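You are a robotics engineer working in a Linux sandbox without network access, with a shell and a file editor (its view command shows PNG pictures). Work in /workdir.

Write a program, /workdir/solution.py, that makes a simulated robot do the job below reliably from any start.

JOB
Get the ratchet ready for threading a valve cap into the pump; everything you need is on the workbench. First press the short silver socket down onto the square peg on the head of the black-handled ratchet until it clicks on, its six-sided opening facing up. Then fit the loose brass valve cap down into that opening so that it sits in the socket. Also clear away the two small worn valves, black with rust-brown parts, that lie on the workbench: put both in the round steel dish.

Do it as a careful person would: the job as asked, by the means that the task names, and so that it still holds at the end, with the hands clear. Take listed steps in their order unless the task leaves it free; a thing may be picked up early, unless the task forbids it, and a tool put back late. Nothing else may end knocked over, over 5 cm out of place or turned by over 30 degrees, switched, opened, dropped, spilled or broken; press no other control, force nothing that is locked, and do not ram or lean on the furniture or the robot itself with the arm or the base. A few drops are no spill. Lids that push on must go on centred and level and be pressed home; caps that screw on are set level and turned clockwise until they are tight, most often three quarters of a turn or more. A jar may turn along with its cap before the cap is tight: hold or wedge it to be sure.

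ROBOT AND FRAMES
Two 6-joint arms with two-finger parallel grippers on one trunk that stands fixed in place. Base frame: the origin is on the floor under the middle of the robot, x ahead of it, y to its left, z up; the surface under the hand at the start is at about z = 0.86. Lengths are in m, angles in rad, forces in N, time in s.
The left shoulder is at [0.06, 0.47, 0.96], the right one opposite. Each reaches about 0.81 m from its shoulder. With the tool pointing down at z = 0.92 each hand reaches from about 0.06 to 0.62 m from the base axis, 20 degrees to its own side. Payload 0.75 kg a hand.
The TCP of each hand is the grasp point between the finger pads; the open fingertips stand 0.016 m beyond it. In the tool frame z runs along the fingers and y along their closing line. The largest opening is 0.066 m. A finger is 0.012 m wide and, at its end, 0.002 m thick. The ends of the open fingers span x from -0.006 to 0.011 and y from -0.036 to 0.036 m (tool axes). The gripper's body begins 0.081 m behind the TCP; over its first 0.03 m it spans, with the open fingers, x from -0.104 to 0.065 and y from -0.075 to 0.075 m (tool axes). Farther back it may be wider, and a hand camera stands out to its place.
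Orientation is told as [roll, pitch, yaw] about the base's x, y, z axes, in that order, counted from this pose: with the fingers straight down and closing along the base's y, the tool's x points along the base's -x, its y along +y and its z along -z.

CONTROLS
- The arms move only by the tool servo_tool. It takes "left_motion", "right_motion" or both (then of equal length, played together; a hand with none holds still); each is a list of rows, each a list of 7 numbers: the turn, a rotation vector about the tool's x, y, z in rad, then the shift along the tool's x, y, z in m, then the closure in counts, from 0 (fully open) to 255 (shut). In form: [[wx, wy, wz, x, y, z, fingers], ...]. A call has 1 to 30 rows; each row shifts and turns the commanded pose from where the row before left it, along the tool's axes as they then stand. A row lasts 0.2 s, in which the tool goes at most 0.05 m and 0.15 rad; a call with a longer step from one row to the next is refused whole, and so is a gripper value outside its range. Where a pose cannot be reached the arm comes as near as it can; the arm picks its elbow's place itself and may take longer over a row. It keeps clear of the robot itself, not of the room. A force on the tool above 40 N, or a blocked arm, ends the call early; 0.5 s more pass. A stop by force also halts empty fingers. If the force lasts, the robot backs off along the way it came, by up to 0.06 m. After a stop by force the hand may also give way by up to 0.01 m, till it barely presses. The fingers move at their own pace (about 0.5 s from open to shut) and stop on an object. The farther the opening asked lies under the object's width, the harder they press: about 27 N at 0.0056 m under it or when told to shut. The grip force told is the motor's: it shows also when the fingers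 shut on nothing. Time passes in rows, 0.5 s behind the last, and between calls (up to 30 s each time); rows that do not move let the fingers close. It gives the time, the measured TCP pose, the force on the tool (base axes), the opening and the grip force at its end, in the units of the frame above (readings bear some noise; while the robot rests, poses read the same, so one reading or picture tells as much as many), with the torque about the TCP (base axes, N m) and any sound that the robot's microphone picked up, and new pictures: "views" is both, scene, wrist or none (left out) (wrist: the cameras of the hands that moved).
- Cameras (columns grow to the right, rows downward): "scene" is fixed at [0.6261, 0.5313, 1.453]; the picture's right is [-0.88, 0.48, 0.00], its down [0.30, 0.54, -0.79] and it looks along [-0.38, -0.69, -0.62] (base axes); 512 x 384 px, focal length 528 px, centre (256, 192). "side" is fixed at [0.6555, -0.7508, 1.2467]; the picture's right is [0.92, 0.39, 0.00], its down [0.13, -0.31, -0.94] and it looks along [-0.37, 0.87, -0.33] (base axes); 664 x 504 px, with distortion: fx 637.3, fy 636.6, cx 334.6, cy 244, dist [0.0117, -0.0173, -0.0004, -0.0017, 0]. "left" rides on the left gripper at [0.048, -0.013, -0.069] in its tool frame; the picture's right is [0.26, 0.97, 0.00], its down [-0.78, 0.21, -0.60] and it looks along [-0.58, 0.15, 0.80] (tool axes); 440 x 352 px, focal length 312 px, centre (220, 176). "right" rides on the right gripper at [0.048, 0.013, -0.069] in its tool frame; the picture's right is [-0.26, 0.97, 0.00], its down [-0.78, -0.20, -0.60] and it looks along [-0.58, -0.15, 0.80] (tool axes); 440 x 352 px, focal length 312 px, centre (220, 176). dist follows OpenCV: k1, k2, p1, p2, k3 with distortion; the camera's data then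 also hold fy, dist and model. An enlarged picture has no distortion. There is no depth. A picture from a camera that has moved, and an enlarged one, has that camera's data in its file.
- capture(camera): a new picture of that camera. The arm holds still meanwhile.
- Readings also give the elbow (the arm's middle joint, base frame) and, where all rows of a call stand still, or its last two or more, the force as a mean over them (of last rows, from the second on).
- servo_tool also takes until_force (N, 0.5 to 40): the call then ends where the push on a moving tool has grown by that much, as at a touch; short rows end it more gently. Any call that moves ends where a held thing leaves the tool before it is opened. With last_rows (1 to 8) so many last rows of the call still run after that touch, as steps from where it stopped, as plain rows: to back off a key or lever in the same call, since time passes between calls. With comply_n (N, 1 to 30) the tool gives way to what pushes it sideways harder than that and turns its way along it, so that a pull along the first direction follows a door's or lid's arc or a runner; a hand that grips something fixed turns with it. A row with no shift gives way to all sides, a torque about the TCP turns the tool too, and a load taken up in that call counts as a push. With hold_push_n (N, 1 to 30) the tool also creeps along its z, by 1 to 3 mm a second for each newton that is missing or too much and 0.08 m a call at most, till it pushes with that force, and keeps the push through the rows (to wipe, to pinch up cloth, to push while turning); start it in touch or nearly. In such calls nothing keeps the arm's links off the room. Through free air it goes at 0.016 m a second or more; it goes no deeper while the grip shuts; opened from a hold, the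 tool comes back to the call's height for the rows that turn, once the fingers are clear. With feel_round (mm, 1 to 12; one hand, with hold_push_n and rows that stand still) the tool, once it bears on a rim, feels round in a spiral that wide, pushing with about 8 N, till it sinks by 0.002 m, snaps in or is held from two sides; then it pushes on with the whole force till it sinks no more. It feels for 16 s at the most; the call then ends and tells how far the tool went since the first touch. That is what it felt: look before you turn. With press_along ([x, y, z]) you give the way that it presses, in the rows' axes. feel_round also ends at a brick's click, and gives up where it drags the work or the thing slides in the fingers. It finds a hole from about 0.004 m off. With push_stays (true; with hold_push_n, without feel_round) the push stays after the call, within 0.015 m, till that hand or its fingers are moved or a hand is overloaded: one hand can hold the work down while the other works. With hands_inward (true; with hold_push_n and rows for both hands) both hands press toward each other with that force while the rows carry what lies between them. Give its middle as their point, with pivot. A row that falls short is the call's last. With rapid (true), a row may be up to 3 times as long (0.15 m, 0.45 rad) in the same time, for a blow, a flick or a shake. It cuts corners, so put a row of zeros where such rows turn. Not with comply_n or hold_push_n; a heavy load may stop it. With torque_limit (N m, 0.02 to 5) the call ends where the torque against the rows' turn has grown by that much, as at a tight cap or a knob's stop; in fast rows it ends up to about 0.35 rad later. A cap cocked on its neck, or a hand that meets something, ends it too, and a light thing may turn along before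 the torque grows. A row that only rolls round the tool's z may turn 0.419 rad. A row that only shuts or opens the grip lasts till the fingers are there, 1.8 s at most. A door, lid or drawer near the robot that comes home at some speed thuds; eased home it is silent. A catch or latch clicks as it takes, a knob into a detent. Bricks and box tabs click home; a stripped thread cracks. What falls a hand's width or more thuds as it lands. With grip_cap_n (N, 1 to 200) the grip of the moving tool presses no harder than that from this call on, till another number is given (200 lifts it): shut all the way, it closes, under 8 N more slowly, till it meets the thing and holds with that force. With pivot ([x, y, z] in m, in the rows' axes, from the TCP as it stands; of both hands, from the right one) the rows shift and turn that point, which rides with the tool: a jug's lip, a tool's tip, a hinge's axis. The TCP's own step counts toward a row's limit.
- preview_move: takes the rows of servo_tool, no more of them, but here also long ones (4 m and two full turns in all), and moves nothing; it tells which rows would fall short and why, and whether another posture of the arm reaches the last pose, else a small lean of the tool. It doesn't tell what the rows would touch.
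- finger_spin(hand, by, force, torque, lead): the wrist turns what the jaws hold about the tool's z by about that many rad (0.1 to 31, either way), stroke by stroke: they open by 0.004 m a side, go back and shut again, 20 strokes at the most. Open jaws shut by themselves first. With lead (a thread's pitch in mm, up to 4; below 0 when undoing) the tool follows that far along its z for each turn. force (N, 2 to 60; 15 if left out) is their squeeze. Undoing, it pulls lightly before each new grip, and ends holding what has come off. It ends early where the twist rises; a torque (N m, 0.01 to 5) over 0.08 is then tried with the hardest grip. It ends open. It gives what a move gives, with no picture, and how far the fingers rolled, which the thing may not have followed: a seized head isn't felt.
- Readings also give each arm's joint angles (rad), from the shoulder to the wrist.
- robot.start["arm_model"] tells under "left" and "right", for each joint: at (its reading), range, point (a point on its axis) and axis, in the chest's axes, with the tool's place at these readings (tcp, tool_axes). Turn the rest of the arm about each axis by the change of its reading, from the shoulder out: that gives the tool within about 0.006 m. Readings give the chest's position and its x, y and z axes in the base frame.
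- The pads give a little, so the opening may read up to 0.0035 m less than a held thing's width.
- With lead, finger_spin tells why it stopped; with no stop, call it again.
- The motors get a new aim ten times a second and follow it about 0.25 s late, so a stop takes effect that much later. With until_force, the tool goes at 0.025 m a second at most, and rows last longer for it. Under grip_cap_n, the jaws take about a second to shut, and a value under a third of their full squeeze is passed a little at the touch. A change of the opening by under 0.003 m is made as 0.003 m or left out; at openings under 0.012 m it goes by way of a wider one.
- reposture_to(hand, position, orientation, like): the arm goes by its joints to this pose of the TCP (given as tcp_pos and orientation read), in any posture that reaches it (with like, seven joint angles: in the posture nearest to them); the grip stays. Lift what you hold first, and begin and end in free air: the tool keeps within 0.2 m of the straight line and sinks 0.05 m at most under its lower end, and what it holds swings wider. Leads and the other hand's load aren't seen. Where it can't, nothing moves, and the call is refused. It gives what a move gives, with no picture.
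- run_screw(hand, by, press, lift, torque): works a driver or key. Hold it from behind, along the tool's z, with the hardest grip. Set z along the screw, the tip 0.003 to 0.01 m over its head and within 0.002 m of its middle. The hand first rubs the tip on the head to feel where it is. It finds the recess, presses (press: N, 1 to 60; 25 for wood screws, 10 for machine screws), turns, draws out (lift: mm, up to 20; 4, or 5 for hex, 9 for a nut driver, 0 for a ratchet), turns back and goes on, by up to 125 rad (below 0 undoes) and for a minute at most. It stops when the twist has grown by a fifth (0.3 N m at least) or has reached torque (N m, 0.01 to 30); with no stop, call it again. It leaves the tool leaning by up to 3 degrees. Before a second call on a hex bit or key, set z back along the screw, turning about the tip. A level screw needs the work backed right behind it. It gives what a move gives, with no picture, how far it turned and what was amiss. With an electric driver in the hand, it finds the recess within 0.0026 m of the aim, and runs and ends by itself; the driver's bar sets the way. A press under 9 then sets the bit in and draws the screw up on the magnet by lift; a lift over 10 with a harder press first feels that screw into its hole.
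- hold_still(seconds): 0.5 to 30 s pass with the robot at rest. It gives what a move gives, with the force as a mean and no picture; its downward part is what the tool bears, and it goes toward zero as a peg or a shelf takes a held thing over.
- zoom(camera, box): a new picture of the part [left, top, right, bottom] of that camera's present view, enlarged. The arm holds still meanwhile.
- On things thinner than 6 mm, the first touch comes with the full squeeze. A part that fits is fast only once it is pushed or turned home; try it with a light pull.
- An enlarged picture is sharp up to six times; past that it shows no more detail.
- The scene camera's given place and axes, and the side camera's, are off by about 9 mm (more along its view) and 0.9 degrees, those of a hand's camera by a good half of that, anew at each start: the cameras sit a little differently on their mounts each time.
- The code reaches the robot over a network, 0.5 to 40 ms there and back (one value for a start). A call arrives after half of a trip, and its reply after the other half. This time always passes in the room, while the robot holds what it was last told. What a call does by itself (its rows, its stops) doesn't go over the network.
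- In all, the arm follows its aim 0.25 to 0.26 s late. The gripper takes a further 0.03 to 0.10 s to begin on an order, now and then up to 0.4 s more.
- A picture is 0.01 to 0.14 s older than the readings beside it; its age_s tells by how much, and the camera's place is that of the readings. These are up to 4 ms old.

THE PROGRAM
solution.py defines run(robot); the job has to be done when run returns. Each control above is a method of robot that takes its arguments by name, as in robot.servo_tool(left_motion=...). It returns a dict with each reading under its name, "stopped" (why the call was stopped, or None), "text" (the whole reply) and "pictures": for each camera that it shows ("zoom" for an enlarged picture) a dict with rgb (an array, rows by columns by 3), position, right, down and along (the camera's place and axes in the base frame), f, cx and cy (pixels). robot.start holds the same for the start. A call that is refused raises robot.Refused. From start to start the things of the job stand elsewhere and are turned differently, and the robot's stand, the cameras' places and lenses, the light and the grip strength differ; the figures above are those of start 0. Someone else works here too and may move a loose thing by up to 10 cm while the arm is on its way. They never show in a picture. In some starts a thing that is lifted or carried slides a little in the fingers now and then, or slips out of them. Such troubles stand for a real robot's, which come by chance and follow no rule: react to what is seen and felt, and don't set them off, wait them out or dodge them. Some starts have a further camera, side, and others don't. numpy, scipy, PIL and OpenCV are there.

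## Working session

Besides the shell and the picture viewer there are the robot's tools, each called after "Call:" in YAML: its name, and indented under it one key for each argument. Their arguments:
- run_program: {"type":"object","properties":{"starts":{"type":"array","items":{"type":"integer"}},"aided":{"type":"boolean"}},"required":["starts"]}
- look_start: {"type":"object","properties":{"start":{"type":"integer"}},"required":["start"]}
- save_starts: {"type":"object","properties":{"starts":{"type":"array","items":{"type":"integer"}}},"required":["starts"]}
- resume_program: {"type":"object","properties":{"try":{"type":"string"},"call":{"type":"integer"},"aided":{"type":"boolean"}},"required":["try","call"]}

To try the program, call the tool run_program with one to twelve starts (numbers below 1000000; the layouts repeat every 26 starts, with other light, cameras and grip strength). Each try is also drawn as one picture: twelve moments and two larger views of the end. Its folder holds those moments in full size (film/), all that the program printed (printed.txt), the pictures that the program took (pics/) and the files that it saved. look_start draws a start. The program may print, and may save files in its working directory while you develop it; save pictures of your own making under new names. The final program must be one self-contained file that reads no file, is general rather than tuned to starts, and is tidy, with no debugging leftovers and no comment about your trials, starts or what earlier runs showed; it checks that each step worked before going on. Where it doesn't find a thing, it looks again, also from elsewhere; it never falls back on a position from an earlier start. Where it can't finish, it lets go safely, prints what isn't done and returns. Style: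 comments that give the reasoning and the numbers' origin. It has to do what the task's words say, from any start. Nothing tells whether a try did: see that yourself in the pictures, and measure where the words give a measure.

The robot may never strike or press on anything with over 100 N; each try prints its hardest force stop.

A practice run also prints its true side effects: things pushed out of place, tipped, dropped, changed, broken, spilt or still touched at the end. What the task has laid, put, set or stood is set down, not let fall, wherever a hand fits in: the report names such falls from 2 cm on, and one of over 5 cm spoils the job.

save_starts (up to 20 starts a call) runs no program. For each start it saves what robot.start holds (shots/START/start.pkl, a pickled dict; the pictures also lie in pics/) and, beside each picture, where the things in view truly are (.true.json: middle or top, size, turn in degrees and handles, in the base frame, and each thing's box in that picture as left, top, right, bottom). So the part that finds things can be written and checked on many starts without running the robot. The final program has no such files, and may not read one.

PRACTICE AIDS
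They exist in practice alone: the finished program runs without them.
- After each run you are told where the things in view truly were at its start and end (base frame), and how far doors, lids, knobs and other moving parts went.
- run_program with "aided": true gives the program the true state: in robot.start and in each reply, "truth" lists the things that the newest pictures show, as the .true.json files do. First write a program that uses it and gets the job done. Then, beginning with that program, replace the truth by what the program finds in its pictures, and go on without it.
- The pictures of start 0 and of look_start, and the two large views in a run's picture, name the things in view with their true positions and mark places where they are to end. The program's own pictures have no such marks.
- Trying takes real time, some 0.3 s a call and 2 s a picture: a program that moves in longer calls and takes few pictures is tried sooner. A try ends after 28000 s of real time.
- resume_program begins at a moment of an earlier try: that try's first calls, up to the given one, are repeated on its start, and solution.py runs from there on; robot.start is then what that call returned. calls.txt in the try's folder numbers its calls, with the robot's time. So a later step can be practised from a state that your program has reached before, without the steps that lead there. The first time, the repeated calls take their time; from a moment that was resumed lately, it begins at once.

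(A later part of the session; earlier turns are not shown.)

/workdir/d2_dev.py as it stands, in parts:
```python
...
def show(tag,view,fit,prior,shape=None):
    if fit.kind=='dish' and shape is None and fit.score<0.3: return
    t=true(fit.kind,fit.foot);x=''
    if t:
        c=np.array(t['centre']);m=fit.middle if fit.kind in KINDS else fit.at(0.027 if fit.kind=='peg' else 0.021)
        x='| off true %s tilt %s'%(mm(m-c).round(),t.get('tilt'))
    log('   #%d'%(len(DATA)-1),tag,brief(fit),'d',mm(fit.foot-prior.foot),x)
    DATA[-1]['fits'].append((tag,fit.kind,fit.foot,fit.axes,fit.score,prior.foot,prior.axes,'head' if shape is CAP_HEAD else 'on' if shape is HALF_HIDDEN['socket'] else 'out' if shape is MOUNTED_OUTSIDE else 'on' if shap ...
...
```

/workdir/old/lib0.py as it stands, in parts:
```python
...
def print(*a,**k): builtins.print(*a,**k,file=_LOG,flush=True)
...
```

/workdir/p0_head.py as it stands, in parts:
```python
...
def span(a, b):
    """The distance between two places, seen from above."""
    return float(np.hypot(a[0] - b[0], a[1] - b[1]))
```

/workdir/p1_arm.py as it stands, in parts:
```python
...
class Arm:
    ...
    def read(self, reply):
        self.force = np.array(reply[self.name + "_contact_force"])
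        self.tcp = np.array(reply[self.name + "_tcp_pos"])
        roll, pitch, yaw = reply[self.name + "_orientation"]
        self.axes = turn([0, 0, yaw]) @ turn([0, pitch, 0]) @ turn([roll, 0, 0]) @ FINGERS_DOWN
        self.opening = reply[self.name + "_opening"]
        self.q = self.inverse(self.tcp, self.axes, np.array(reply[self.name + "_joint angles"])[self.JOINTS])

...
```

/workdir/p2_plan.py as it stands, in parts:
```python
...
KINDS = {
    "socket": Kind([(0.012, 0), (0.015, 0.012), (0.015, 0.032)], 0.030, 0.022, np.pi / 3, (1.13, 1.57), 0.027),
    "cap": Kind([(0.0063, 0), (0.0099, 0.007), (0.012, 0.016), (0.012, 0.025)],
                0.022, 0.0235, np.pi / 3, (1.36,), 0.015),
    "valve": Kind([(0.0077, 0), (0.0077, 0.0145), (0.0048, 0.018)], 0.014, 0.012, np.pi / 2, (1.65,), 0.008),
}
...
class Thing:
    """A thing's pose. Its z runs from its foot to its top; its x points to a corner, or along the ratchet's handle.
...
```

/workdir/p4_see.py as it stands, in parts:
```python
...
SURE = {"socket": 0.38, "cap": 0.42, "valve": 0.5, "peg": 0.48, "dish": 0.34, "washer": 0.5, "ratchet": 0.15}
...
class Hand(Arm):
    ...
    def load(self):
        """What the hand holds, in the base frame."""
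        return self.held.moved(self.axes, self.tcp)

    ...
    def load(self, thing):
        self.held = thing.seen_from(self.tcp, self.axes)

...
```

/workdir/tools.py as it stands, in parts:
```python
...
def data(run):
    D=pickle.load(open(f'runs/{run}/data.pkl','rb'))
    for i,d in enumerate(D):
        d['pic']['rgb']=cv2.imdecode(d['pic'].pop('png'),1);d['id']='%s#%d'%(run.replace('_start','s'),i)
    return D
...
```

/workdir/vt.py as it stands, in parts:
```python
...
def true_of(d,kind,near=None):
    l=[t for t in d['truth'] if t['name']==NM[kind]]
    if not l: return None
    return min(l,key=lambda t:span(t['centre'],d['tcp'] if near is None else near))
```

```bash
cd /workdir && grep -vE " PL | move |calib|survey|load\?|dish|peg" runs/069_start181/log.txt | sed -E 's/ +/ /g; s/off true/off/; s/\. / /g' | cut -c1-170 | awk '$1<480'
```

```text
 26 inspect [325.4 42.4 875 ] [left yaw -60 lean 17 cost 0.0]
 31 inspect [418.9 322.8 860 ] [left yaw -15 lean 17 cost 0.0]
 35 notice socket(411,313,0 t0 y0 s1.00)
 35 #9 identify socket(404,315,3 t3 y-5 s0.51) d [-6.7 2.5 3.4] | off [ 6 -2 3.] tilt 0
 35 #10 locate socket(404,315,3 t3 y-5 s0.59) d [0.1 0.2 0 ] | off [ 6 -2 3.] tilt 0
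 43 #11 locate socket(402,281,3 t3 y-9 s0.09) d [ -2.4 -34.5 -0.4] | off [ 7 44 3.] tilt 0
 43 SETBACK the socket is not where it was
 69 inspect [314 36.5 875 ] [left yaw -60 lean 17 cost 0.0]
 76 inspect [414.2 232.8 860 ] [left yaw -30 lean 17 cost 0.0]
 79 notice socket(405,227,0 t0 y0 s1.00)
 79 #21 identify socket(400,232,3 t3 y54 s0.51) d [-5.1 5.3 2.9] | off [ 5 -4 3.] tilt 0
 79 #22 locate socket(400,232,3 t4 y55 s0.57) d [ 0.3 0.1 -0.1] | off [ 5 -4 3.] tilt 0
 86 #23 locate socket(392,238,-4 t4 y56 s0.57) d [-8 5.9 -7.1] | off [-2 1 -4.] tilt 0
 86 #24 locate socket(392,238,-4 t4 y56 s0.61) d [-0.1 0.1 0.1] | off [-2 2 -4.] tilt 0
 88 #25 locate socket(392,238,-4 t4 y56 s0.61) d [ 0.1 -0.9 -0.2] | off [-2 1 -4.] tilt 0
 88 #26 locate socket(392,237,-5 t4 y56 s0.61) d [ 0.1 -0.1 -0.1] | off [-2 0 -5.] tilt 0
 92 #27 locate socket(391,235,-3 t3 y55 s0.67) d [-1.6 -2.2 1.3] | off [-4 -2 -3.] tilt 0
 95 opening 0.0283
 98 #28 load socket(388,234,8 t3 y54 s0.66) d [ 0 -0.4 0.2] | off [-4 -2 -3.] tilt 1
 98 TIP [left yaw -99 lean -20 cost 3.4] socket(433,174,10 t60 y5 s0.66)
 104 #29 load socket(433,179,32 t59 y7 s0.52) d [-0.8 1.9 2.2] | off [ 2 -8 3.] tilt 56
 108 set down [0.7 0.9 4.6]
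 110 inspect [430 160 860.] [left yaw -45 lean 17 cost 0.0]
 117 notice valve(453,95,0 t0 y0 s0.50) socket(416,155,0 t0 y0 s1.00)
 117 #31 identify socket(425,171,16 t92 y-8 s0.57) d [ 9.9 15.7 15.7] | off [ 4 -4 1.] tilt 92
 117 #32 locate socket(425,171,15 t92 y-7 s0.57) d [ 0 -0 -0.3] | off [ 4 -4 1.] tilt 92
 124 #33 locate socket(423,171,11 t93 y-6 s0.52) d [-2.5 0.4 -4.2] | off [ 2 -4 -3.] tilt 92
 124 #34 locate socket(423,171,11 t93 y-5 s0.53) d [-0.1 -0.2 -0.3] | off [ 2 -4 -4.] tilt 92
 130 #35 locate socket(420,169,12 t92 y-6 s0.56) d [-3 -1.7 0.6] | off [-1 -6 -3.] tilt 92
 132 opening 0.0316
 135 #36 load socket(419,170,22 t92 y-5 s0.56) d [ 2.2 -0.4 0.3] | off [-1 -7 -3.] tilt 92
 135 TIP [left yaw 0 lean 38 cost 0.9] socket(435,260,11 t69 y46 s0.56)
 143 #37 load socket(433,262,28 t70 y38 s0.59) d [-0.8 -0.7 -0 ] | off [ -1 -11 4.] tilt 74
 148 set down [ 0.1 -0.8 2.5]
 150 SETBACK TIPPED socket
 150 inspect [450 260 860.] [left yaw -30 lean 17 cost 0.0]
 156 notice socket(456,268,0 t0 y0 s1.00)
 156 #39 identify socket(442,267,12 t67 y57 s0.54) d [-14.3 -1.1 11.6] | off [ 6 -3 3.] tilt 72
 156 #40 locate socket(442,267,12 t67 y35 s0.57) d [0 0.1 0 ] | off [ 6 -3 3.] tilt 72
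 156 votes [ 0 -3.8 -4.3 -3.1 0 0 ]
 156 fetch socket(442,267,12 t67 y35 s0.57) direct None best [left yaw -1 lean 15 cost 20.4]
 167 #41 locate socket(444,266,9 t69 y40 s0.51) d [ 1.6 -0.3 -2.4] | off [ 8 -4 -0.] tilt 72
 167 #42 locate socket(444,266,8 t68 y36 s0.64) d [ 0.8 -0.1 -0.9] | off [ 8 -4 -1.] tilt 72
 172 #43 locate socket(439,265,11 t68 y37 s0.62) d [-5.3 -1.1 2.6] | off [ 3 -5 2.] tilt 72
 174 opening 0.0311
 177 #44 load socket(438,265,24 t69 y35 s0.62) d [ 0.3 -0.5 0.4] | off [ 4 -4 2.] tilt 73
 177 aside [left yaw -60 lean 15 cost 14.6] socket(383,313,11 t68 y-25 s0.62)
 188 #45 load socket(384,311,29 t65 y-21 s0.57) d [ 1.9 -1.8 -2.2] | off [ 3 -4 -2.] tilt 68
 193 set down [ 0.9 0.2 -4.5]
 195 inspect [390 300 860.] [left yaw -135 lean 6 cost 4.2]
 202 notice cap(285,223,0 t0 y0 s0.34) socket(402,311,0 t0 y0 s0.77)
 202 #47 identify socket(392,325,16 t89 y29 s0.47) d [-9.2 14.8 16 ] | off [4 6 2.] tilt 90
 202 #48 locate socket(391,322,10 t91 y32 s0.65) d [-1.7 -3 -5.7] | off [ 2 3 -4.] tilt 90
 202 votes [-3 -7.2 -6.3 -0.4 0 0 ]
 202 fetch socket(391,322,10 t91 y32 s0.65) direct None best [left yaw -59 lean -39 cost 22.6]
 210 #49 locate socket(395,317,9 t90 y31 s0.49) d [ 4.1 -5.4 -1.6] | off [ 6 -3 -5.] tilt 90
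 210 #50 locate socket(395,317,8 t90 y31 s0.53) d [-0.1 0.2 -0.7] | off [ 6 -3 -6.] tilt 90
 216 #51 locate socket(392,316,8 t93 y34 s0.51) d [-2.6 -1.1 0.4] | off [ 3 -4 -6.] tilt 90
 219 opening 0.0316
 221 #52 load socket(390,316,22 t94 y34 s0.62) d [-0.2 -0 0.1] | off [ 3 -3 -6.] tilt 90
 221 aside [left yaw 0 lean 48 cost 4.2] socket(468,300,1 t7 y41 s0.62)
 230 #53 load socket(461,300,20 t14 y42 s0.64) d [-4.4 -0.8 0.4] | off [ -5 -15 3.] tilt 4
 236 set down [0 2.5 0 ]
 238 inspect [470 300 860.] [left yaw -30 lean 17 cost 0.0]
 247 notice socket(487,314,0 t0 y0 s1.00)
 247 #55 identify socket(481,317,3 t3 y32 s0.55) d [-6.5 3.1 2.9] | off [ 5 -2 3.] tilt 0
 247 #56 locate socket(481,317,3 t4 y33 s0.59) d [ 0.2 0.3 -0 ] | off [ 5 -2 3.] tilt 0
 247 inspect [481.1 317 862.9] [left yaw 75 lean 6 cost 3.3]
 254 #57 locate socket(483,320,3 t4 y32 s0.59) d [2.3 3.2 0.4] | off [8 2 3.] tilt 0
 254 #58 locate socket(483,320,3 t4 y33 s0.65) d [ 0 0.2 -0.4] | off [8 2 3.] tilt 0
 254 inspect [483.5 320.5 862.9] [left yaw -75 lean 17 cost 1.3]
 262 #59 locate socket(477,321,-6 t3 y33 s0.58) d [-6.9 0.7 -9.3] | off [ 1 2 -6.] tilt 0
 262 #60 locate socket(476,321,-7 t3 y33 s0.63) d [-0.1 -0.2 -0.4] | off [ 1 2 -7.] tilt 0
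 262 votes [ -6.3 -14 -10.6 -8.8 -5.3 0 ]
 262 fetch socket(476,321,-7 t3 y33 s0.63) direct [left yaw -27 lean 22 cost 0.8] best [left yaw -27 lean 22 cost 0.8]
 268 #61 locate socket(479,316,2 t3 y33 s0.56) d [ 2.4 -5 9.1] | off [ 3 -3 2.] tilt 0
 268 #62 locate socket(479,316,2 t3 y33 s0.61) d [ 0.2 -0.1 -0.2] | off [ 3 -3 2.] tilt 0
 270 #63 locate socket(479,316,2 t4 y33 s0.59) d [0.4 0.6 0.3] | off [ 4 -2 2.] tilt 0
 270 #64 locate socket(480,316,2 t3 y32 s0.59) d [ 0.1 -0 -0.1] | off [ 4 -2 2.] tilt 0
 276 #65 locate socket(478,315,2 t3 y32 s0.69) d [-2 -1.9 -0.2] | off [ 2 -4 2.] tilt 0
 280 opening 0.0277
 282 #66 load socket(477,313,13 t2 y31 s0.63) d [ 0.5 -0.5 0.7] | off [ 2 -4 2.] tilt 2
 282 thread 0 [left yaw -24 lean 23 cost 0.5]
 282 vantage [-2.8 51.4 25 ] 0.36
 286 SETBACK stopped in row 6 (left hand): the held thing left the tool; the commanded pose is now the measured one
 312 inspect [313.9 36.5 875 ] [left yaw -60 lean 17 cost 0.0]
 319 inspect [426.7 286.9 860 ] [left yaw 90 lean 6 cost 4.7]
 325 notice socket(419,278,0 t0 y0 s1.00) socket(285,269,0 t0 y0 s0.12)
 325 #76 identify socket(436,286,15 t92 y-16 s0.66) d [17.1 8.1 15.5] | off [7 1 1.] tilt 90
 325 #77 locate socket(437,286,15 t92 y90 s0.68) d [ 0.3 -0.5 -0.1] | off [7 1 1.] tilt 90
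 325 votes [ 0 -3.6 -3.1 -0.3 0 0 ]
 325 fetch socket(437,286,15 t92 y90 s0.68) direct None best [left yaw 7 lean 15 cost 18.5]
 335 #78 locate socket(435,281,17 t93 y87 s0.41) d [-1.7 -4.8 2.1] | off [ 5 -4 3.] tilt 90
 335 #79 locate socket(435,281,17 t93 y87 s0.47) d [ 0.2 -0.1 -0.1] | off [ 5 -4 3.] tilt 90
 341 #80 locate socket(433,279,17 t92 y88 s0.49) d [-2.4 -1.6 -0 ] | off [ 3 -5 3.] tilt 90
 343 opening 0.0316
 346 #81 load socket(433,280,26 t92 y92 s0.62) d [-0.2 0.3 0.2] | off [ 4 -5 3.] tilt 90
 346 aside [left yaw -60 lean 15 cost 12.1] socket(398,266,16 t92 y26 s0.62)
 355 #82 load socket(398,266,34 t91 y28 s0.62) d [ 0.2 -0.5 -0.2] | off [ 2 -4 -1.] tilt 93
 360 set down [ 0.3 -2 -2.7]
 362 inspect [390 280 860.] [left yaw -15 lean 17 cost 0.1]
 369 notice
 369 inspect [276.9 201.3 860 ] [left yaw -45 lean 17 cost 0.0]
 372 notice cap(264,198,0 t0 y0 s0.85) cap(278,180,0 t0 y0 s0.86)
 372 inspect [245.6 98.8 860 ] [right yaw 75 lean 17 cost 0.0]
 379 notice cap(272,191,0 t0 y0 s0.50)
 379 inspect [285 268.6 860 ] [left yaw -45 lean 17 cost 0.0]
 386 notice socket(397,272,0 t0 y0 s0.50)
 386 inspect [396.8 272.3 860 ] [left yaw -120 lean 6 cost 3.0]
 390 notice cap(281,221,0 t0 y0 s0.39) socket(395,293,0 t0 y0 s1.00)
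 390 #88 identify socket(401,271,9 t90 y-150 s0.57) d [ 5.7 -22.2 9.3] | off [ 3 2 -5.] tilt 92
 390 #89 locate socket(400,270,8 t90 y-149 s0.60) d [-0.5 -0.7 -1.4] | off [ 2 1 -6.] tilt 92
 390 votes [ 0 -1.6 3.1 -3.6 -2 0 ]
 390 fetch socket(400,270,8 t90 y-149 s0.60) direct None best [left yaw -60 lean 48 cost 22.9]
 399 #90 locate socket(387,269,5 t89 y-153 s0.64) d [-12.8 -0.6 -2.6] | off [-11 0 -8.] tilt 92
 399 #91 locate socket(387,269,5 t89 y-153 s0.66) d [ 0.1 -0.1 -0.1] | off [-11 0 -8.] tilt 92
 401 #92 locate socket(387,269,5 t89 y-152 s0.62) d [-0.2 -0.6 0.2] | off [-11 -0 -8.] tilt 92
 401 #93 locate socket(387,269,5 t89 y-152 s0.64) d [ 0 -0 -0.] | off [-11 -0 -8.] tilt 92
 405 #94 locate socket(378,272,11 t87 y-163 s0.36) d [-9.4 3.3 5.6] | off [-18 4 -2.] tilt 92
 405 SETBACK the socket is not where it was
 434 inspect [313.8 36.8 875 ] [left yaw -60 lean 17 cost 0.0]
 441 inspect [401.9 290.5 860 ] [left yaw -255 lean 6 cost 5.9]
 448 notice socket(397,284,0 t0 y0 s1.00)
 448 #104 identify socket(404,272,12 t90 y35 s0.53) d [ 6.8 -12.5 12.4] | off [ 6 2 -2.] tilt 92
 448 #105 locate socket(403,272,12 t90 y32 s0.57) d [-0.1 0.1 -0.1] | off [ 5 3 -2.] tilt 92
 448 votes [ 0 -1.4 -1.3 11.9 -0.7 0 ]
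 448 fetch socket(403,272,12 t90 y32 s0.57) direct None best [left yaw -60 lean 48 cost 11.5]
 462 #106 locate socket(388,269,5 t89 y52 s0.46) d [-15.7 -2.4 -7.2] | off [-10 0 -9.] tilt 92
 462 #107 locate socket(388,269,5 t89 y47 s0.47) d [ 0 -0.2 -0.1] | off [-10 0 -9.] tilt 92
 464 #108 locate socket(387,269,5 t89 y41 s0.48) d [-0.6 -0.7 0.1] | off [-11 -0 -8.] tilt 92
 464 #109 locate socket(387,268,5 t89 y40 s0.49) d [ 0 -0.1 -0.1] | off [-11 -1 -9.] tilt 92
 468 #110 locate socket(387,270,12 t90 y34 s0.26) d [-0.2 1.4 7.2] | off [-12 0 -2.] tilt 92
 468 SETBACK the socket is not where it was
```

```bash
cd /workdir && grep -vE " PL | move |calib|survey|load\?|dish|peg" runs/069_start182/log.txt | sed -E 's/ +/ /g; s/off true/off/; s/\. / /g' | cut -c1-170 | awk '$1<330'; cat sv.py
```

```text
 26 inspect [371.1 46.4 875 ] [right yaw 60 lean 17 cost 0.0]
 32 inspect [428.5 125.2 860 ] [left yaw -90 lean 17 cost 0.9]
 40 notice cap(418,-29,0 t0 y0 s0.25) cap(418,53,0 t0 y0 s0.26) cap(520,68,0 t0 y0 s0.45) socket(422,119,0 t0 y0 s1.00)
 40 #9 identify socket(421,125,0 t1 y19 s0.60) d [-1 6 0.4] | off [ 4 -5 0.] tilt 0
 40 #10 locate socket(421,125,1 t1 y20 s0.54) d [0 0.5 0.3] | off [ 4 -5 1.] tilt 0
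 40 inspect [420.8 125.3 860.8] [left yaw 15 lean 17 cost 1.4]
 48 #11 locate socket(420,126,2 t1 y20 s0.51) d [-0.5 1.1 1.5] | off [ 3 -4 2.] tilt 0
 48 #12 locate socket(420,126,2 t1 y19 s0.58) d [ 0.1 -0.1 -0.1] | off [ 3 -4 2.] tilt 0
 48 votes [-6.2 -8.2 5.1 24.4 4.8 -0.2]
 48 fetch socket(420,126,2 t1 y19 s0.58) direct [left yaw -41 lean 15 cost 0.4] best [left yaw -41 lean 15 cost 0.4]
 54 #13 locate socket(420,124,2 t1 y19 s0.71) d [-0.1 -2 -0.1] | off [ 3 -6 2.] tilt 0
 54 #14 locate socket(420,124,2 t1 y19 s0.70) d [-0 -0 -0.] | off [ 3 -6 2.] tilt 0
 60 #15 locate socket(419,124,2 t1 y19 s0.67) d [-0.9 0.2 -0 ] | off [ 2 -5 2.] tilt 0
 60 opening 0.0273
 63 #16 load socket(419,124,15 t1 y19 s0.64) d [-0.8 -0.5 -0.2] | off [ 2 -5 2.] tilt 0
 63 thread 0 [left yaw -80 lean 15 cost 0.2]
 63 vantage [39.7 29.2 25 ] 0.67
 67 #17 load socket(394,82,59 t23 y-19 s0.73) d [0.5 0.1 0.1] | off [-1 -6 4.] tilt 23
 67 vantage [25.5 -1.3 12 ] 0.83
 71 SETBACK stopped in row 1 (left hand): the held thing left the tool; the commanded pose is now the measured one
 97 inspect [360 48.7 875 ] [right yaw 60 lean 17 cost 0.0]
 103 inspect [451.1 79.5 860 ] [left yaw -45 lean 17 cost 0.0]
 110 notice cap(520,64,0 t0 y0 s0.47) cap(540,51,0 t0 y0 s0.48) socket(447,68,0 t0 y0 s1.00)
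 110 #29 identify socket(441,74,35 t177 y-51 s0.64) d [-5.9 6 34.6] | off [ 4 -5 3.] tilt 180
 110 #30 locate socket(441,73,34 t177 y-60 s0.67) d [ 0.1 -0.1 -0.1] | off [ 4 -5 2.] tilt 180
 110 votes [ 0 -2.1 -7.4 -5.3 0 0 ]
 110 fetch socket(441,73,34 t177 y-60 s0.67) direct None best [left yaw -120 lean 48 cost 26.0]
 120 #31 locate socket(406,62,41 t176 y-61 s0.40) d [-34.8 -11.1 6.2] | off [-30 -16 9.] tilt 180
 120 #32 locate socket(407,63,41 t177 y-60 s0.38) d [0.8 0.9 0.3] | off [-29 -15 9.] tilt 180
 120 SETBACK the socket is not where it was
 147 inspect [359.3 49.1 875 ] [right yaw 60 lean 17 cost 0.0]
 153 inspect [448 78 860.] [right yaw 60 lean 17 cost 1.2]
 156 notice valve(413,42,0 t0 y0 s1.00) cap(517,81,0 t0 y0 s0.48) cap(530,93,0 t0 y0 s0.48) socket(432,87,0 t0 y0 s0.28)
 156 #42 identify socket(435,86,31 t177 y-14 s0.59) d [ 3.9 -0.8 31.1] | off [-1 8 -1.] tilt 180
 156 #43 locate socket(434,84,33 t176 y-45 s0.63) d [-1.3 -2.2 2.1] | off [-2 6 1.] tilt 180
 156 votes [-6 -7.4 -1.6 0 0 0 ]
 156 fetch socket(434,84,33 t176 y-45 s0.63) direct None best [left yaw -105 lean 48 cost 24.7]
 171 #44 locate socket(437,75,34 t177 y-46 s0.36) d [ 2.7 -8.9 0.4] | off [ 0 -4 2.] tilt 180
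 171 #45 locate socket(437,72,41 t178 y-47 s0.31) d [-0.3 -2.5 7.6] | off [-0 -6 9.] tilt 180
 171 SETBACK the socket is not where it was
 198 inspect [359.7 49 875 ] [right yaw 60 lean 17 cost 0.0]
 205 inspect [448.5 77.7 860 ] [left yaw -120 lean 17 cost 2.8]
 214 notice valve(422,-44,0 t0 y0 s0.50) cap(518,69,0 t0 y0 s0.44) socket(436,68,0 t0 y0 s1.00)
 214 #55 identify socket(435,65,-7 t0 y29 s0.34) d [-0.9 -3.5 -7.3] | off [ -2 -13 -7.] tilt 180
 214 #56 locate socket(435,65,-7 t1 y60 s0.34) d [0 0.4 0.5] | off [ -2 -13 -7.] tilt 180
 214 inspect [435.6 68.2 860 ] [left yaw -30 lean 17 cost 0.1]
 220 notice valve(415,35,0 t0 y0 s1.00) cap(523,62,0 t0 y0 s0.48) cap(543,56,0 t0 y0 s0.49) socket(441,69,0 t0 y0 s1.00)
 220 #58 identify socket(440,73,35 t177 y-31 s0.62) d [-0.7 4.9 34.9] | off [ 4 -5 3.] tilt 180
 220 #59 locate socket(440,74,35 t177 y-67 s0.66) d [-0.1 0.4 0.1] | off [ 4 -5 3.] tilt 180
 220 votes [ 0 -5.1 -7.4 -2.4 0 0 ]
 220 fetch socket(440,74,35 t177 y-67 s0.66) direct None best [left yaw -127 lean 43 cost 27.9]
 232 #60 locate socket(419,60,35 t178 y-65 s0.34) d [-20.7 -14.3 0.1] | off [-17 -19 3.] tilt 180
 232 #61 locate socket(413,53,28 t178 y-69 s0.32) d [-5.9 -6.6 -6.9] | off [-23 -26 -4.] tilt 180
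 232 SETBACK the socket is not where it was
 258 inspect [359.6 48.9 875 ] [right yaw 60 lean 17 cost 0.0]
 265 inspect [447 78.7 860 ] [right yaw 75 lean 17 cost 2.9]
 268 notice valve(412,39,0 t0 y0 s1.00) cap(525,91,0 t0 y0 s0.47) socket(434,87,0 t0 y0 s0.97)
 268 #71 identify socket(434,82,31 t177 y-40 s0.63) d [ 0.2 -5.2 31.3] | off [-2 4 -1.] tilt 180
 268 #72 locate socket(434,82,31 t176 y-69 s0.65) d [-0 0.2 -0.3] | off [-2 4 -1.] tilt 180
 268 votes [-7.4 -3.8 0 0 0 -4 ]
 268 fetch socket(434,82,31 t176 y-69 s0.65) direct None best [left yaw -129 lean 43 cost 26.8]
 283 #73 locate socket(425,69,38 t176 y-69 s0.34) d [ -8.7 -13.8 7.2] | off [-10 -9 6.] tilt 180
 283 #74 locate socket(419,62,31 t177 y-68 s0.29) d [-6.1 -7 -7.1] | off [-17 -16 -1.] tilt 180
 283 SETBACK the socket is not where it was
 310 inspect [358.6 48.2 875 ] [right yaw 60 lean 17 cost 0.0]
 317 inspect [448.7 78.4 860 ] [left yaw -120 lean 17 cost 2.8]
 326 notice valve(421,-42,0 t0 y0 s0.50) cap(518,69,0 t0 y0 s0.44) socket(436,68,0 t0 y0 s1.00)
 326 #84 identify socket(439,72,-0 t0 y0 s0.34) d [ 3.5 3.2 -0.2] | off [ 2 -6 -0.] tilt 180
 326 #85 locate socket(438,70,-2 t1 y-0 s0.35) d [-0.7 -1.1 -1.7] | off [ 1 -8 -2.] tilt 180
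 326 inspect [435.7 68.3 860 ] [left yaw -30 lean 17 cost 0.1]
import sys
exec(open('vt.py').read())
def shape_of(f): return {'head':CAP_HEAD,'out':MOUNTED_OUTSIDE,'on':MOUNTED,'close':DISH_CLOSE}.get(f[7]) or SHAPES[f[1]]
def pic(d,size=330,full=False,only=None,gain=1.2):
    v=view_of(d,1e9);fits=[f for f in d['fits'] if not only or f[1] in only]
    px=[shape_of(f).outline(v,f[3],f[2])[1] for f in fits]
    if full or not px or 'depth' in d: b=np.array([0,-44,440,396.])
    else: P=np.vstack(px);c=(P.min(0)+P.max(0))/2;h=np.ptp(P,axis=0).max()/2*1.3;b=np.r_[c-h,c+h]
    s=size/(b[2]-b[0]);raw=draw(v,[],b,s,gain);im=raw.copy()
    for k,p in enumerate(px):
        for q in p: cv2.circle(im,tuple(np.round((q-b[:2])*s*8).astype(int).clip(-99999,99999).tolist()),7,[(255,0,0),(0,255,255),(0,255,0)][k%3],-1,cv2.LINE_AA,3)
    return im,d['id']+' '+' '.join('%s%.2f'%(f[1],f[4]) for f in fits)
if __name__=='__main__':
    out=[];run=None
    for a in sys.argv[1:]:
        if '_' in a: D=data(a.replace('_','_start') if 'start' not in a else a)
        else: out.append(pic(D[int(a.rstrip('f'))],full=a.endswith('f')))
    montage([o[0] for o in out],'m.png',min(4,len(out)),(330,330),[o[1] for o in out])
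```

```bash
cd /workdir && python3 sv.py 069_182 30 31 32 44 60 55 069_181 93 94 109 110 45 105
```

```text
(no output)
```

View /workdir/m.png

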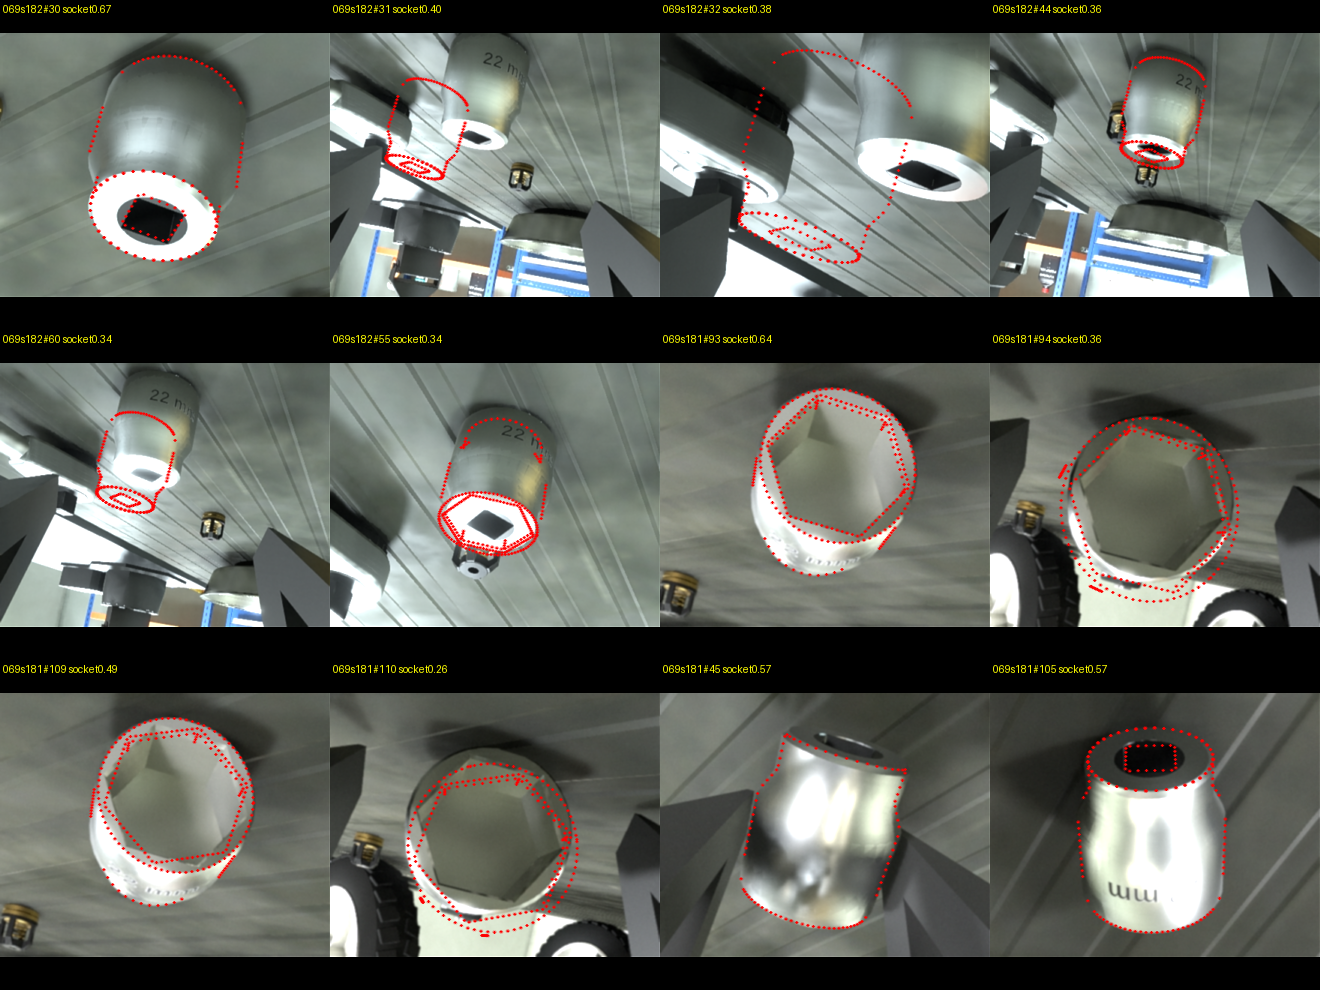

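```bash
cd /workdir && cat p3_fit.py; cat vt.py
```

```text
# ---------------------------------------------------------------- fitting outlines to pictures

class View:
    """A picture with its camera's place; blocked marks the pixels that show something in the way."""

    def __init__(self, picture, rotation=np.eye(3), shift=0.0, focal=np.inf):
        """The rotation and shift correct the camera's given place; the picture is shrunk to the focal length."""
        rows, columns, _ = picture["rgb"].shape
        steps = int(np.clip(np.round(focal / picture["f"] * 88), 22, 88))     # 88 steps keep both sides whole numbers
        scale = steps / 88
        size = round(columns * scale), round(rows * scale)
        rgb = cv2.resize(picture["rgb"].astype(np.float32), size, interpolation=cv2.INTER_AREA)
        self.eye = rotation @ picture["position"] + shift
        self.axes = np.array([picture["right"], picture["down"], picture["along"]]) @ rotation.T
        self.focal = scale * picture["f"]
        self.centre = scale * np.array([picture["cx"], picture["cy"]]) - 0.5    # as an index into the array
        self.rgb = cv2.GaussianBlur(rgb, (0, 0), 0.8)
        self.blocked = np.zeros(self.rgb.shape[:2], np.uint8)

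    def depth(self, points):
        return (points - self.eye) @ self.axes[2]

    def pixels(self, points):
        seen = (points - self.eye) @ self.axes.T
        return self.centre + self.focal * seen[..., :2] / np.maximum(seen[..., 2:], 1e-3)

    def sweep(self, image, points, moves, interpolation=cv2.INTER_LINEAR):
        """What an image of this view has at each of the points (rows) after each of the moves (columns)."""
        seen, moves = (np.float32(vectors @ self.axes.T) for vectors in (points - self.eye, moves))
        scale = float(self.focal) / np.maximum(seen[:, 2:] + moves[:, 2], 1e-3)
        columns, rows = (float(self.centre[k]) + scale * (seen[:, k, None] + moves[:, k]) for k in (0, 1))
        return cv2.remap(image, columns, rows, interpolation)

    def shows(self, pixels, margin=2):
        height, width = self.blocked.shape
        column, row = np.moveaxis(np.round(pixels).astype(int), -1, 0)
        inside = (column >= margin) & (column < width - margin) & (row >= margin) & (row < height - margin)
        return inside & (self.blocked[row.clip(0, height - 1), column.clip(0, width - 1)] == 0)

    def block(self, points):
        """Mark what lies behind the convex body with these corners."""
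        hull = cv2.convexHull(np.round(self.pixels(points)).clip(-9999, 9999).astype(np.int32))
        cv2.fillConvexPoly(self.blocked, hull, 1)

    @cached_property
    def tone_map(self):
        """Log colours relative to the mat, which fills most of any view: that cancels exposure and colour cast."""
        level = np.log(self.rgb + 10)
        return level - np.median(level[::4, ::4], axis=(0, 1))

    @cached_property
    def edge_map(self):
        """For each pixel cos and sin of twice its edge's direction, fading out where the edge is faint.

        Contrast is taken as a ratio, so that exposure does not matter, and its sign is dropped, since shiny metal
        may be lighter or darker than what is behind it.
        """
        across, down = (cv2.Sobel(self.rgb, -1, *order, scale=1 / 8) / yardstick(self.rgb)
                        for order in ((1, 0), (0, 1)))
        xx, yy, xy = (across ** 2).mean(2), (down ** 2).mean(2), (across * down).mean(2)
        doubled = np.dstack([xx - yy, 2 * xy]) / (xx + yy + FAINT_EDGE ** 2)[..., None]
        return cv2.GaussianBlur(doubled * (self.blocked == 0)[..., None], (0, 0), 1.5)

    def edges_near(self, pixels, normals, reach):
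        """For each pixel the offset along its normal to the likeliest edge, and that edge's strength from 0 to 1."""
        steps = np.arange(-reach - 1.5, reach + 1.6, 0.5)
        line = pixels[:, None] + steps[:, None] * normals[:, None]
        along = (normals[:, ::-1] * [1, -1])[:, None]
        profile = sum(sample(self.rgb, line + side * along) for side in (-1, 0, 1)) / 3
        slope = np.sqrt(((profile[:, 2:] - profile[:, :-2]) ** 2).mean(2))
        before, here, after = slope[:, :-2], slope[:, 1:-1], slope[:, 2:]
        contrast = here / yardstick(profile[:, 2:-2].mean(2))
        strength = contrast / (contrast + FAINT_EDGE) * ((here >= before) & (here > after))
        offset = steps[2:-2] + 0.25 * (after - before) / np.maximum(2 * here - before - after, 1e-6)
        best = np.arange(len(pixels)), np.argmax(strength * np.exp(-(steps[2:-2] / reach) ** 2), axis=1)
        return offset[best].clip(-reach - 1, reach + 1), strength[best]


FAINT_EDGE = 0.04       # relative change in brightness per pixel; the mat's stripes and the grain stay under it


def yardstick(level):
    """What a step in brightness is measured against: the level, but less near white, which the camera squeezes."""
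    return np.minimum(np.minimum(level + 10, 140), 320 - level)


def sample(image, pixels):
    pixels = pixels.astype(np.float32)
    return cv2.remap(image, pixels[..., 0], pixels[..., 1], cv2.INTER_LINEAR, borderMode=cv2.BORDER_REPLICATE)


class Shape:
    """The edges of a thing in its own frame: z along its axis, x toward a corner, the origin at its foot."""

    SPACING = 0.0015
    EITHER, ONE, BOTH = range(3)    # which of an edge's two faces have to face the camera for it to show

    def __init__(self, in_view=0.8):
        self.in_view = in_view      # the part of its outline that has to be in view for a full score
        self.rows = []      # point, tangent, outward directions of two faces, and which of them it takes
        self.cores = []     # radius, lower and upper z of the cylinders that hide edges behind them
        self.tones = []     # points, and the mix of red, green and blue and its percentile that is read there

    def line(self, start, end, face, other_face, takes=EITHER, spacing=SPACING):
        start, end = np.asarray(start, float), np.asarray(end, float)
        length = np.linalg.norm(end - start)
        count = max(1, round(length / spacing))
        for part in (np.arange(count) + 0.5) / count:
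            self.rows.append(np.r_[start + part * (end - start), (end - start) / length, face, other_face, takes])
        return self

    @staticmethod
    def corners(radius, z, sides):
        """The corners of a polygon, or of a circle if sides is 0; a square has its faces toward x and y."""
        count = sides or 40
        angles = (np.arange(count + 1) + (0.5 if sides == 4 else 0)) * 2 * np.pi / count
        return np.c_[radius * np.cos(angles), radius * np.sin(angles), np.full(count + 1, z)]

    def marking(self, radius, z, sides=0, face=UP, spacing=SPACING):
        """A rim or opening in an end face, seen whenever that face is."""
        ring = self.corners(radius, z, sides)
        for start, end in zip(ring, ring[1:]):
            self.line(start, end, face, face, spacing=spacing)
        return self

    def body(self, radius, low, high, sides=0, flare=0.0, rims=()):
        """A prism, or a round body that widens by the flare; rims names the ends that have a sharp edge, 0 or 1."""
        ends = lower, upper = self.corners(radius, low, sides), self.corners(radius + flare, high, sides)
        faces = np.cross(lower[1:] - lower[:-1], upper[:-1] - lower[:-1])
        faces /= np.linalg.norm(faces[0])
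        for k, face in enumerate(faces):
            self.line(lower[k], upper[k], face, faces[k - 1], self.EITHER if sides else self.ONE)
            for end in rims:
                self.line(ends[end][k], ends[end][k + 1], face, UP if end else -UP)
        self.cores.append((0.96 * radius * np.cos(np.pi / len(faces)), low + 0.0002, high - 0.0002))
        return self

    def tone(self, radius, z, mix, percentile=50):
        """Have the colour read on a ring; on the real thing the readings of all its rings add up to 1 or more."""
        self.tones.append((self.corners(radius, z, 24)[1:], np.array(mix, np.float32), percentile))
        return self

    def likeness(self, view, axes, foot, moves=np.zeros((1, 3))):
        """For each move from this pose, how well the colours are the thing's own, from 0 to 1."""
        readings = [np.percentile(view.sweep(view.tone_map, ring @ axes.T + foot, moves) @ mix, percentile, axis=0)
                    for ring, mix, percentile in self.tones]
        return (2 * sum(readings) - 1).clip(0, 1) if readings else np.ones(len(moves))

    @cached_property
    def table(self):
        return np.array(self.rows)

    def outline(self, view, axes, foot):
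        """The edge points that face the camera at this pose, their pixels and their normals in the picture."""
        eye = axes.T @ (view.eye - foot)
        sight = eye - self.table[:, :3]
        first, second = (sight * self.table[:, 6:9]).sum(1), (sight * self.table[:, 9:12]).sum(1)
        # A face seen edge on is left out: all of its points would agree with any one strong line.
        least = 0.12 * np.linalg.norm(eye)
        facing = np.maximum(first, second) > least, first * second < 0, np.minimum(first, second) > least
        rows = self.table[np.choose(self.table[:, 12].astype(int), facing)]
        sight = eye - rows[:, :3]
        clear = np.ones(len(rows), bool)
        for radius, low, high in self.cores:
            # The stretch of the line of sight between the core's two heights, and its nearest point to the axis.
            ends = np.sort((np.array([low, high]) - rows[:, 2:3]) / (sight[:, 2:] + 1e-12), axis=1).clip(0, 1)
            nearest_part = -(rows[:, :2] * sight[:, :2]).sum(1) / ((sight[:, :2] ** 2).sum(1) + 1e-12)
            passing = rows[:, :2] + nearest_part.clip(*ends.T)[:, None] * sight[:, :2]
            clear &= (ends[:, 0] == ends[:, 1]) | (np.hypot(*passing.T) > radius)
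        points = rows[clear, :3] @ axes.T + foot
        pixels = view.pixels(points)
        along = view.pixels(points + 1e-4 * rows[clear, 3:6] @ axes.T) - pixels
        return points, pixels, along[:, ::-1] * [1, -1] / (np.linalg.norm(along, axis=1)[:, None] + 1e-12)


def refine(view, shape, fit, expected, slack, reaches=(5, 4, 3, 2, 2, 1.5)):
    """Draw a pose onto the nearest edges, by reweighted least squares.

    The pose is tied to the expected one: slack gives how far it may be off, along and then about the base's axes.
    """
    axes, foot = fit.axes, fit.foot
    for step, reach in enumerate((*reaches, 2)):
        points, pixels, normals = shape.outline(view, axes, foot)
        shown = view.shows(pixels)
        if shown.sum() <= 0.4 * shape.in_view * len(shown):
            return replace(fit, score=0.0)
        points, pixels, normals = points[shown], pixels[shown], normals[shown]
        offset, strength = view.edges_near(pixels, normals, reach)
        if step == len(reaches):
            # Some of the outline may be hidden at no cost; beyond that, what is not seen counts against it.
            score = (strength * np.exp(-offset ** 2 / 2)).sum() / max(len(offset), shape.in_view * len(shown))
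            return Thing(fit.kind, foot, axes, float(score * shape.likeness(view, axes, foot)[0]))
        across = np.c_[normals, -((pixels - view.centre) * normals).sum(1) / view.focal] @ view.axes
        across *= (view.focal / view.depth(points))[:, None]
        jacobian = np.c_[across, np.cross(points - foot, across)]
        # Neighbouring points err together, so all of them count as much as 40 points good to a pixel.
        weight = strength ** 2 / (1 + (2 * offset / reach) ** 2) ** 2 * 40 / len(offset)
        drift = np.r_[foot - expected.foot, turn_vector(axes @ expected.axes.T)]
        tie = 1 / np.square(slack)
        change = np.linalg.solve(jacobian.T @ (weight[:, None] * jacobian) + np.diag(tie),
                                 jacobian.T @ (weight * offset) - tie * drift)
        foot, axes = foot + change[:3], turn(change[3:]) @ axes


def search(view, shape, guesses, radius, slack, plane=UP):
    """The best fit of a shape within the radius of any of the guessed poses.

    Each guess is moved about in the plane with the given normal, in steps of two pixels; the best few places are
    then refined.
    """
    tops = []
    for guess in guesses:
        points, _, normals = shape.outline(view, guess.axes, guess.foot)
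        middle = points.mean(0)
        if view.depth(middle) < 0.04:
            continue
        reach = min(80, int(radius * view.focal / view.depth(middle) / 2 + 1))
        pixels = view.pixels(middle) + 2 * np.mgrid[-reach:reach + 1, -reach:reach + 1].reshape(2, -1).T
        rays = np.c_[(pixels - view.centre) / view.focal, np.ones(len(pixels))] @ view.axes
        moves = view.eye + rays * ((middle - view.eye) @ plane / (rays @ plane))[:, None] - middle
        moves = moves[np.linalg.norm(moves, axis=1) < 1.5 * radius]
        doubled = np.float32([normals[:, 0] ** 2 - normals[:, 1] ** 2, 2 * normals[:, 0] * normals[:, 1]])
        agreement = np.einsum("psk,kp->s", view.sweep(view.edge_map, points, moves, cv2.INTER_NEAREST), doubled)
        agreement *= shape.likeness(view, guess.axes, guess.foot, moves) / len(points)
        tops.append(replace(guess, foot=guess.foot + moves[agreement.argmax()], score=agreement.max()))
    tops.sort(key=lambda top: -top.score)
    fits = [refine(view, shape, top, top, slack) for top in tops[:6]]
    return likeliest(fits) or replace(guesses[0], score=0.0)


from tools import *
def log(*a): print(*a)
def mm(v): return (np.array(v)*1e3).round(1)
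_show=show
def show(*a): pass
exec(''.join(open(f).read() for f in ('p0_head.py','p1_arm.py','p2_plan.py','p3_fit.py','p4_see.py')))
np.set_printoptions(legacy='1.25',suppress=True,linewidth=200,precision=2)
def draw(view,items,box=None,scale=2,gain=1.0):
    im=np.clip(view.rgb*gain,0,255).astype(np.uint8)
    if box is None: box=(0,0,im.shape[1],im.shape[0])
    M=np.float32([[scale,0,-scale*box[0]],[0,scale,-scale*box[1]]])
    im=cv2.warpAffine(im,M,(int(scale*(box[2]-box[0])),int(scale*(box[3]-box[1]))),flags=cv2.INTER_CUBIC)
    for k,fit in enumerate(items):
        _,px,_=SHAPES[fit.kind].outline(view,fit.axes,fit.foot)
        for p in px: cv2.circle(im,tuple(np.round((p-box[:2])*scale*8).astype(int).clip(-99999,99999).tolist()),8,[(255,0,0),(0,255,255),(0,255,0)][k%3],-1,cv2.LINE_AA,3)
    return im
def crop(view,items,size=220,m=1.25,gain=1.3):
    f=items[0];_,px,_=SHAPES[f.kind].outline(view,f.axes,f.foot);c=(px.min(0)+px.max(0))/2;h=np.ptp(px,axis=0).max()/2*m
    b=np.r_[c-h,c+h];return draw(view,items,b,size/(b[2]-b[0]),gain)
MOUNTS=pickle.load(open('mounts.pkl','rb'))
def view_of(d,detail=None,mask=False):
    h=Hand.__new__(Hand);h.held=d['held'] and Thing(*d['held']);h.opening=d['opening']
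    if 'seen' in d: h.fingers_seen=Thing('fingers',*d['seen'])
    else: x=MOUNTS[d['id'].split('#')[0].replace('s','_start')+d['arm']];h.fingers_seen=Thing('fingers',x[:3],turn(x[3:]))
    return h.view_of(d['pic'],d['tcp'],d['axes'],(detail or Hand.DETAIL)*d['depth'] if 'depth' in d else np.inf,mask)
NM={'socket':'wrench socket','cap':'brass valve cap','valve':'worn valve','dish':'steel parts dish','peg':'ratchet wrench drive','ratchet':'ratchet wrench drive'}
def true_of(d,kind,near=None):
    l=[t for t in d['truth'] if t['name']==NM[kind]]
    if not l: return None
    return min(l,key=lambda t:span(t['centre'],d['tcp'] if near is None else near))
```

```bash
cd /workdir && sed -n 1,40p tools.py | cut -c1-200; cat > t_flat.py <<'E'
exec(open('vt.py').read())
import glob
C=[]
for f in sorted(glob.glob('runs/0[56]*_start*/data.pkl')):
    r=f.split('/')[1]
    D=pickle.load(open(f,'rb'))
    for i,d in enumerate(D):
        for ft in d['fits']:
            if ft[0]=='locate' and ft[1] in KINDS and ft[7] is None and 'depth' in d and d.get('truth'):
                pr=Thing(ft[1],ft[5],ft[6]);ray=pr.middle-d['pic']['position'];dep=np.degrees(np.arcsin(-ray[2]/np.linalg.norm(ray)))
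                t=true_of(d,ft[1],pr.foot)
                if t is None or span(t['centre'],pr.middle)>0.025: continue
                C.append((r,i,ft[1],np.degrees(pr.tilt),dep,ft[4],t.get('tilt')))
pickle.dump(C,open('flat.pkl','wb'))
for k in KINDS:
  for lo,hi in((0,40),(40,140),(140,181)):
    for a,b in((-20,20),(20,30),(30,40),(40,50),(50,91)):
        g=np.array([c[5] for c in C if c[2]==k and lo<=c[3]<hi and a<=c[4]<b])
        if len(g): print(k,'tilt',lo,'depression',a,len(g),np.percentile(g,[0,10,50]).round(2),'fail',(g<SURE[k]).sum())
E
python3 t_flat.py
```

```text
import json,glob,pickle,numpy as np
def truth(s):
    out={}
    for f in sorted(glob.glob(f'shots/{s}/pics/*.true.json')):
        for t in json.load(open(f))['things']:
            out[(t['name'],tuple(t['centre']))]=t
    return list(out.values())
def start(s): return pickle.load(open(f'shots/{s}/start.pkl','rb'))
from PIL import Image, ImageDraw
def montage(files,out,cols=4,size=(440,352),labels=None):
    rows=(len(files)+cols-1)//cols
    W=Image.new('RGB',(size[0]*cols,size[1]*rows))
    for i,f in enumerate(files):
        im=(Image.open(f) if isinstance(f,str) else Image.fromarray(f)).convert('RGB').resize(size,Image.LANCZOS)
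        ImageDraw.Draw(im).text((3,3),labels[i] if labels else (f.split('/')[-1] if isinstance(f,str) else str(i)),fill=(255,255,0))
        W.paste(im,(size[0]*(i%cols),size[1]*(i//cols)))
    W.save(out)
import cv2
def loadpic(f):
    j=json.load(open(f.replace('.png','.json')));j={k:(np.array(v) if isinstance(v,list) else v) for k,v in j.items()}
    j['rgb']=np.array(Image.open(f).convert('RGB'));return j
def pr(p,X):
    d=np.asarray(X)-p['position'];z=d@p['along']
    return np.stack([p['cx']+p['f']*(d@p['right'])/z,p['cy']+p['f']*(d@p['down'])/z],-1)
def topview(p,c,half,n=500):
    g=np.linspace(half,-half,n);X=np.stack(np.broadcast_arrays(c[0]+g[:,None],c[1]+g[None,:],c[2]),-1)
    uv=pr(p,X).astype(np.float32)-0.5
    return cv2.remap(p['rgb'],uv[...,0],uv[...,1],cv2.INTER_LINEAR)
def data(run):
    D=pickle.load(open(f'runs/{run}/data.pkl','rb'))
    for i,d in enumerate(D):
        d['pic']['rgb']=cv2.imdecode(d['pic'].pop('png'),1);d['id']='%s#%d'%(run.replace('_start','s'),i)
    return D
def show(D,out='m.png',cols=4,size=(440,352)): montage([d['pic']['rgb'] for d in D],out,cols,size,[d['id']+' '+d['tag'] for d in D])
import os
def runs(pat='02[789]_*'): return sorted(os.path.basename(os.path.dirname(f)) for f in glob.glob(f'runs/{pat}/data.pkl'))
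def alldata(pat='02[789]_*'): return [d for r in runs(pat) for d in data(r)]
socket tilt 0 depression -20 2 [0.63 0.64 0.66] fail 0
socket tilt 0 depression 20 15 [0.43 0.5  0.65] fail 0
socket tilt 0 depression 30 57 [0.55 0.58 0.63] fail 0
socket tilt 0 depression 40 334 [0.34 0.56 0.63] fail 4
socket tilt 0 depression 50 450 [0.42 0.57 0.65] fail 0
socket tilt 40 depression -20 11 [0.26 0.26 0.36] fail 8
socket tilt 40 depression 20 46 [0.3  0.43 0.56] fail 3
socket tilt 40 depression 30 27 [0.56 0.58 0.6 ] fail 0
socket tilt 40 depression 40 35 [0.42 0.54 0.6 ] fail 0
socket tilt 40 depression 50 57 [0.32 0.42 0.56] fail 3
socket tilt 140 depression -20 2 [0.37 0.37 0.39] fail 1
socket tilt 140 depression 20 14 [0.29 0.3  0.38] fail 7
socket tilt 140 depression 40 9 [0.63 0.64 0.66] fail 0
cap tilt 0 depression -20 1 [0.43 0.43 0.43] fail 0
cap tilt 0 depression 20 25 [0.53 0.65 0.68] fail 0
cap tilt 0 depression 30 119 [0.45 0.65 0.68] fail 0
cap tilt 0 depression 40 241 [0.49 0.66 0.69] fail 0
cap tilt 0 depression 50 193 [0.46 0.66 0.69] fail 0
cap tilt 40 depression -20 4 [0.38 0.43 0.56] fail 1
cap tilt 40 depression 20 27 [0.47 0.56 0.61] fail 0
cap tilt 40 depression 30 32 [0.57 0.61 0.65] fail 0
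cap tilt 40 depression 40 84 [0.6  0.63 0.65] fail 0
cap tilt 40 depression 50 195 [0.33 0.59 0.64] fail 3
cap tilt 140 depression -20 3 [0.43 0.44 0.49] fail 0
cap tilt 140 depression 20 7 [0.39 0.53 0.71] fail 1
cap tilt 140 depression 40 2 [0.68 0.68 0.69] fail 0
cap tilt 140 depression 50 5 [0.67 0.67 0.68] fail 0
valve tilt 0 depression -20 10 [0.59 0.62 0.7 ] fail 0
valve tilt 0 depression 20 87 [0.47 0.62 0.67] fail 1
valve tilt 0 depression 30 207 [0.53 0.6  0.67] fail 0
valve tilt 0 depression 40 462 [0.55 0.62 0.68] fail 0
valve tilt 0 depression 50 336 [0.2  0.6  0.66] fail 7
valve tilt 40 depression 20 1 [0.62 0.62 0.62] fail 0
valve tilt 40 depression 30 7 [0.46 0.54 0.62] fail 1
valve tilt 40 depression 40 6 [0.54 0.56 0.58] fail 0
valve tilt 40 depression 50 2 [0.63 0.64 0.66] fail 0
```

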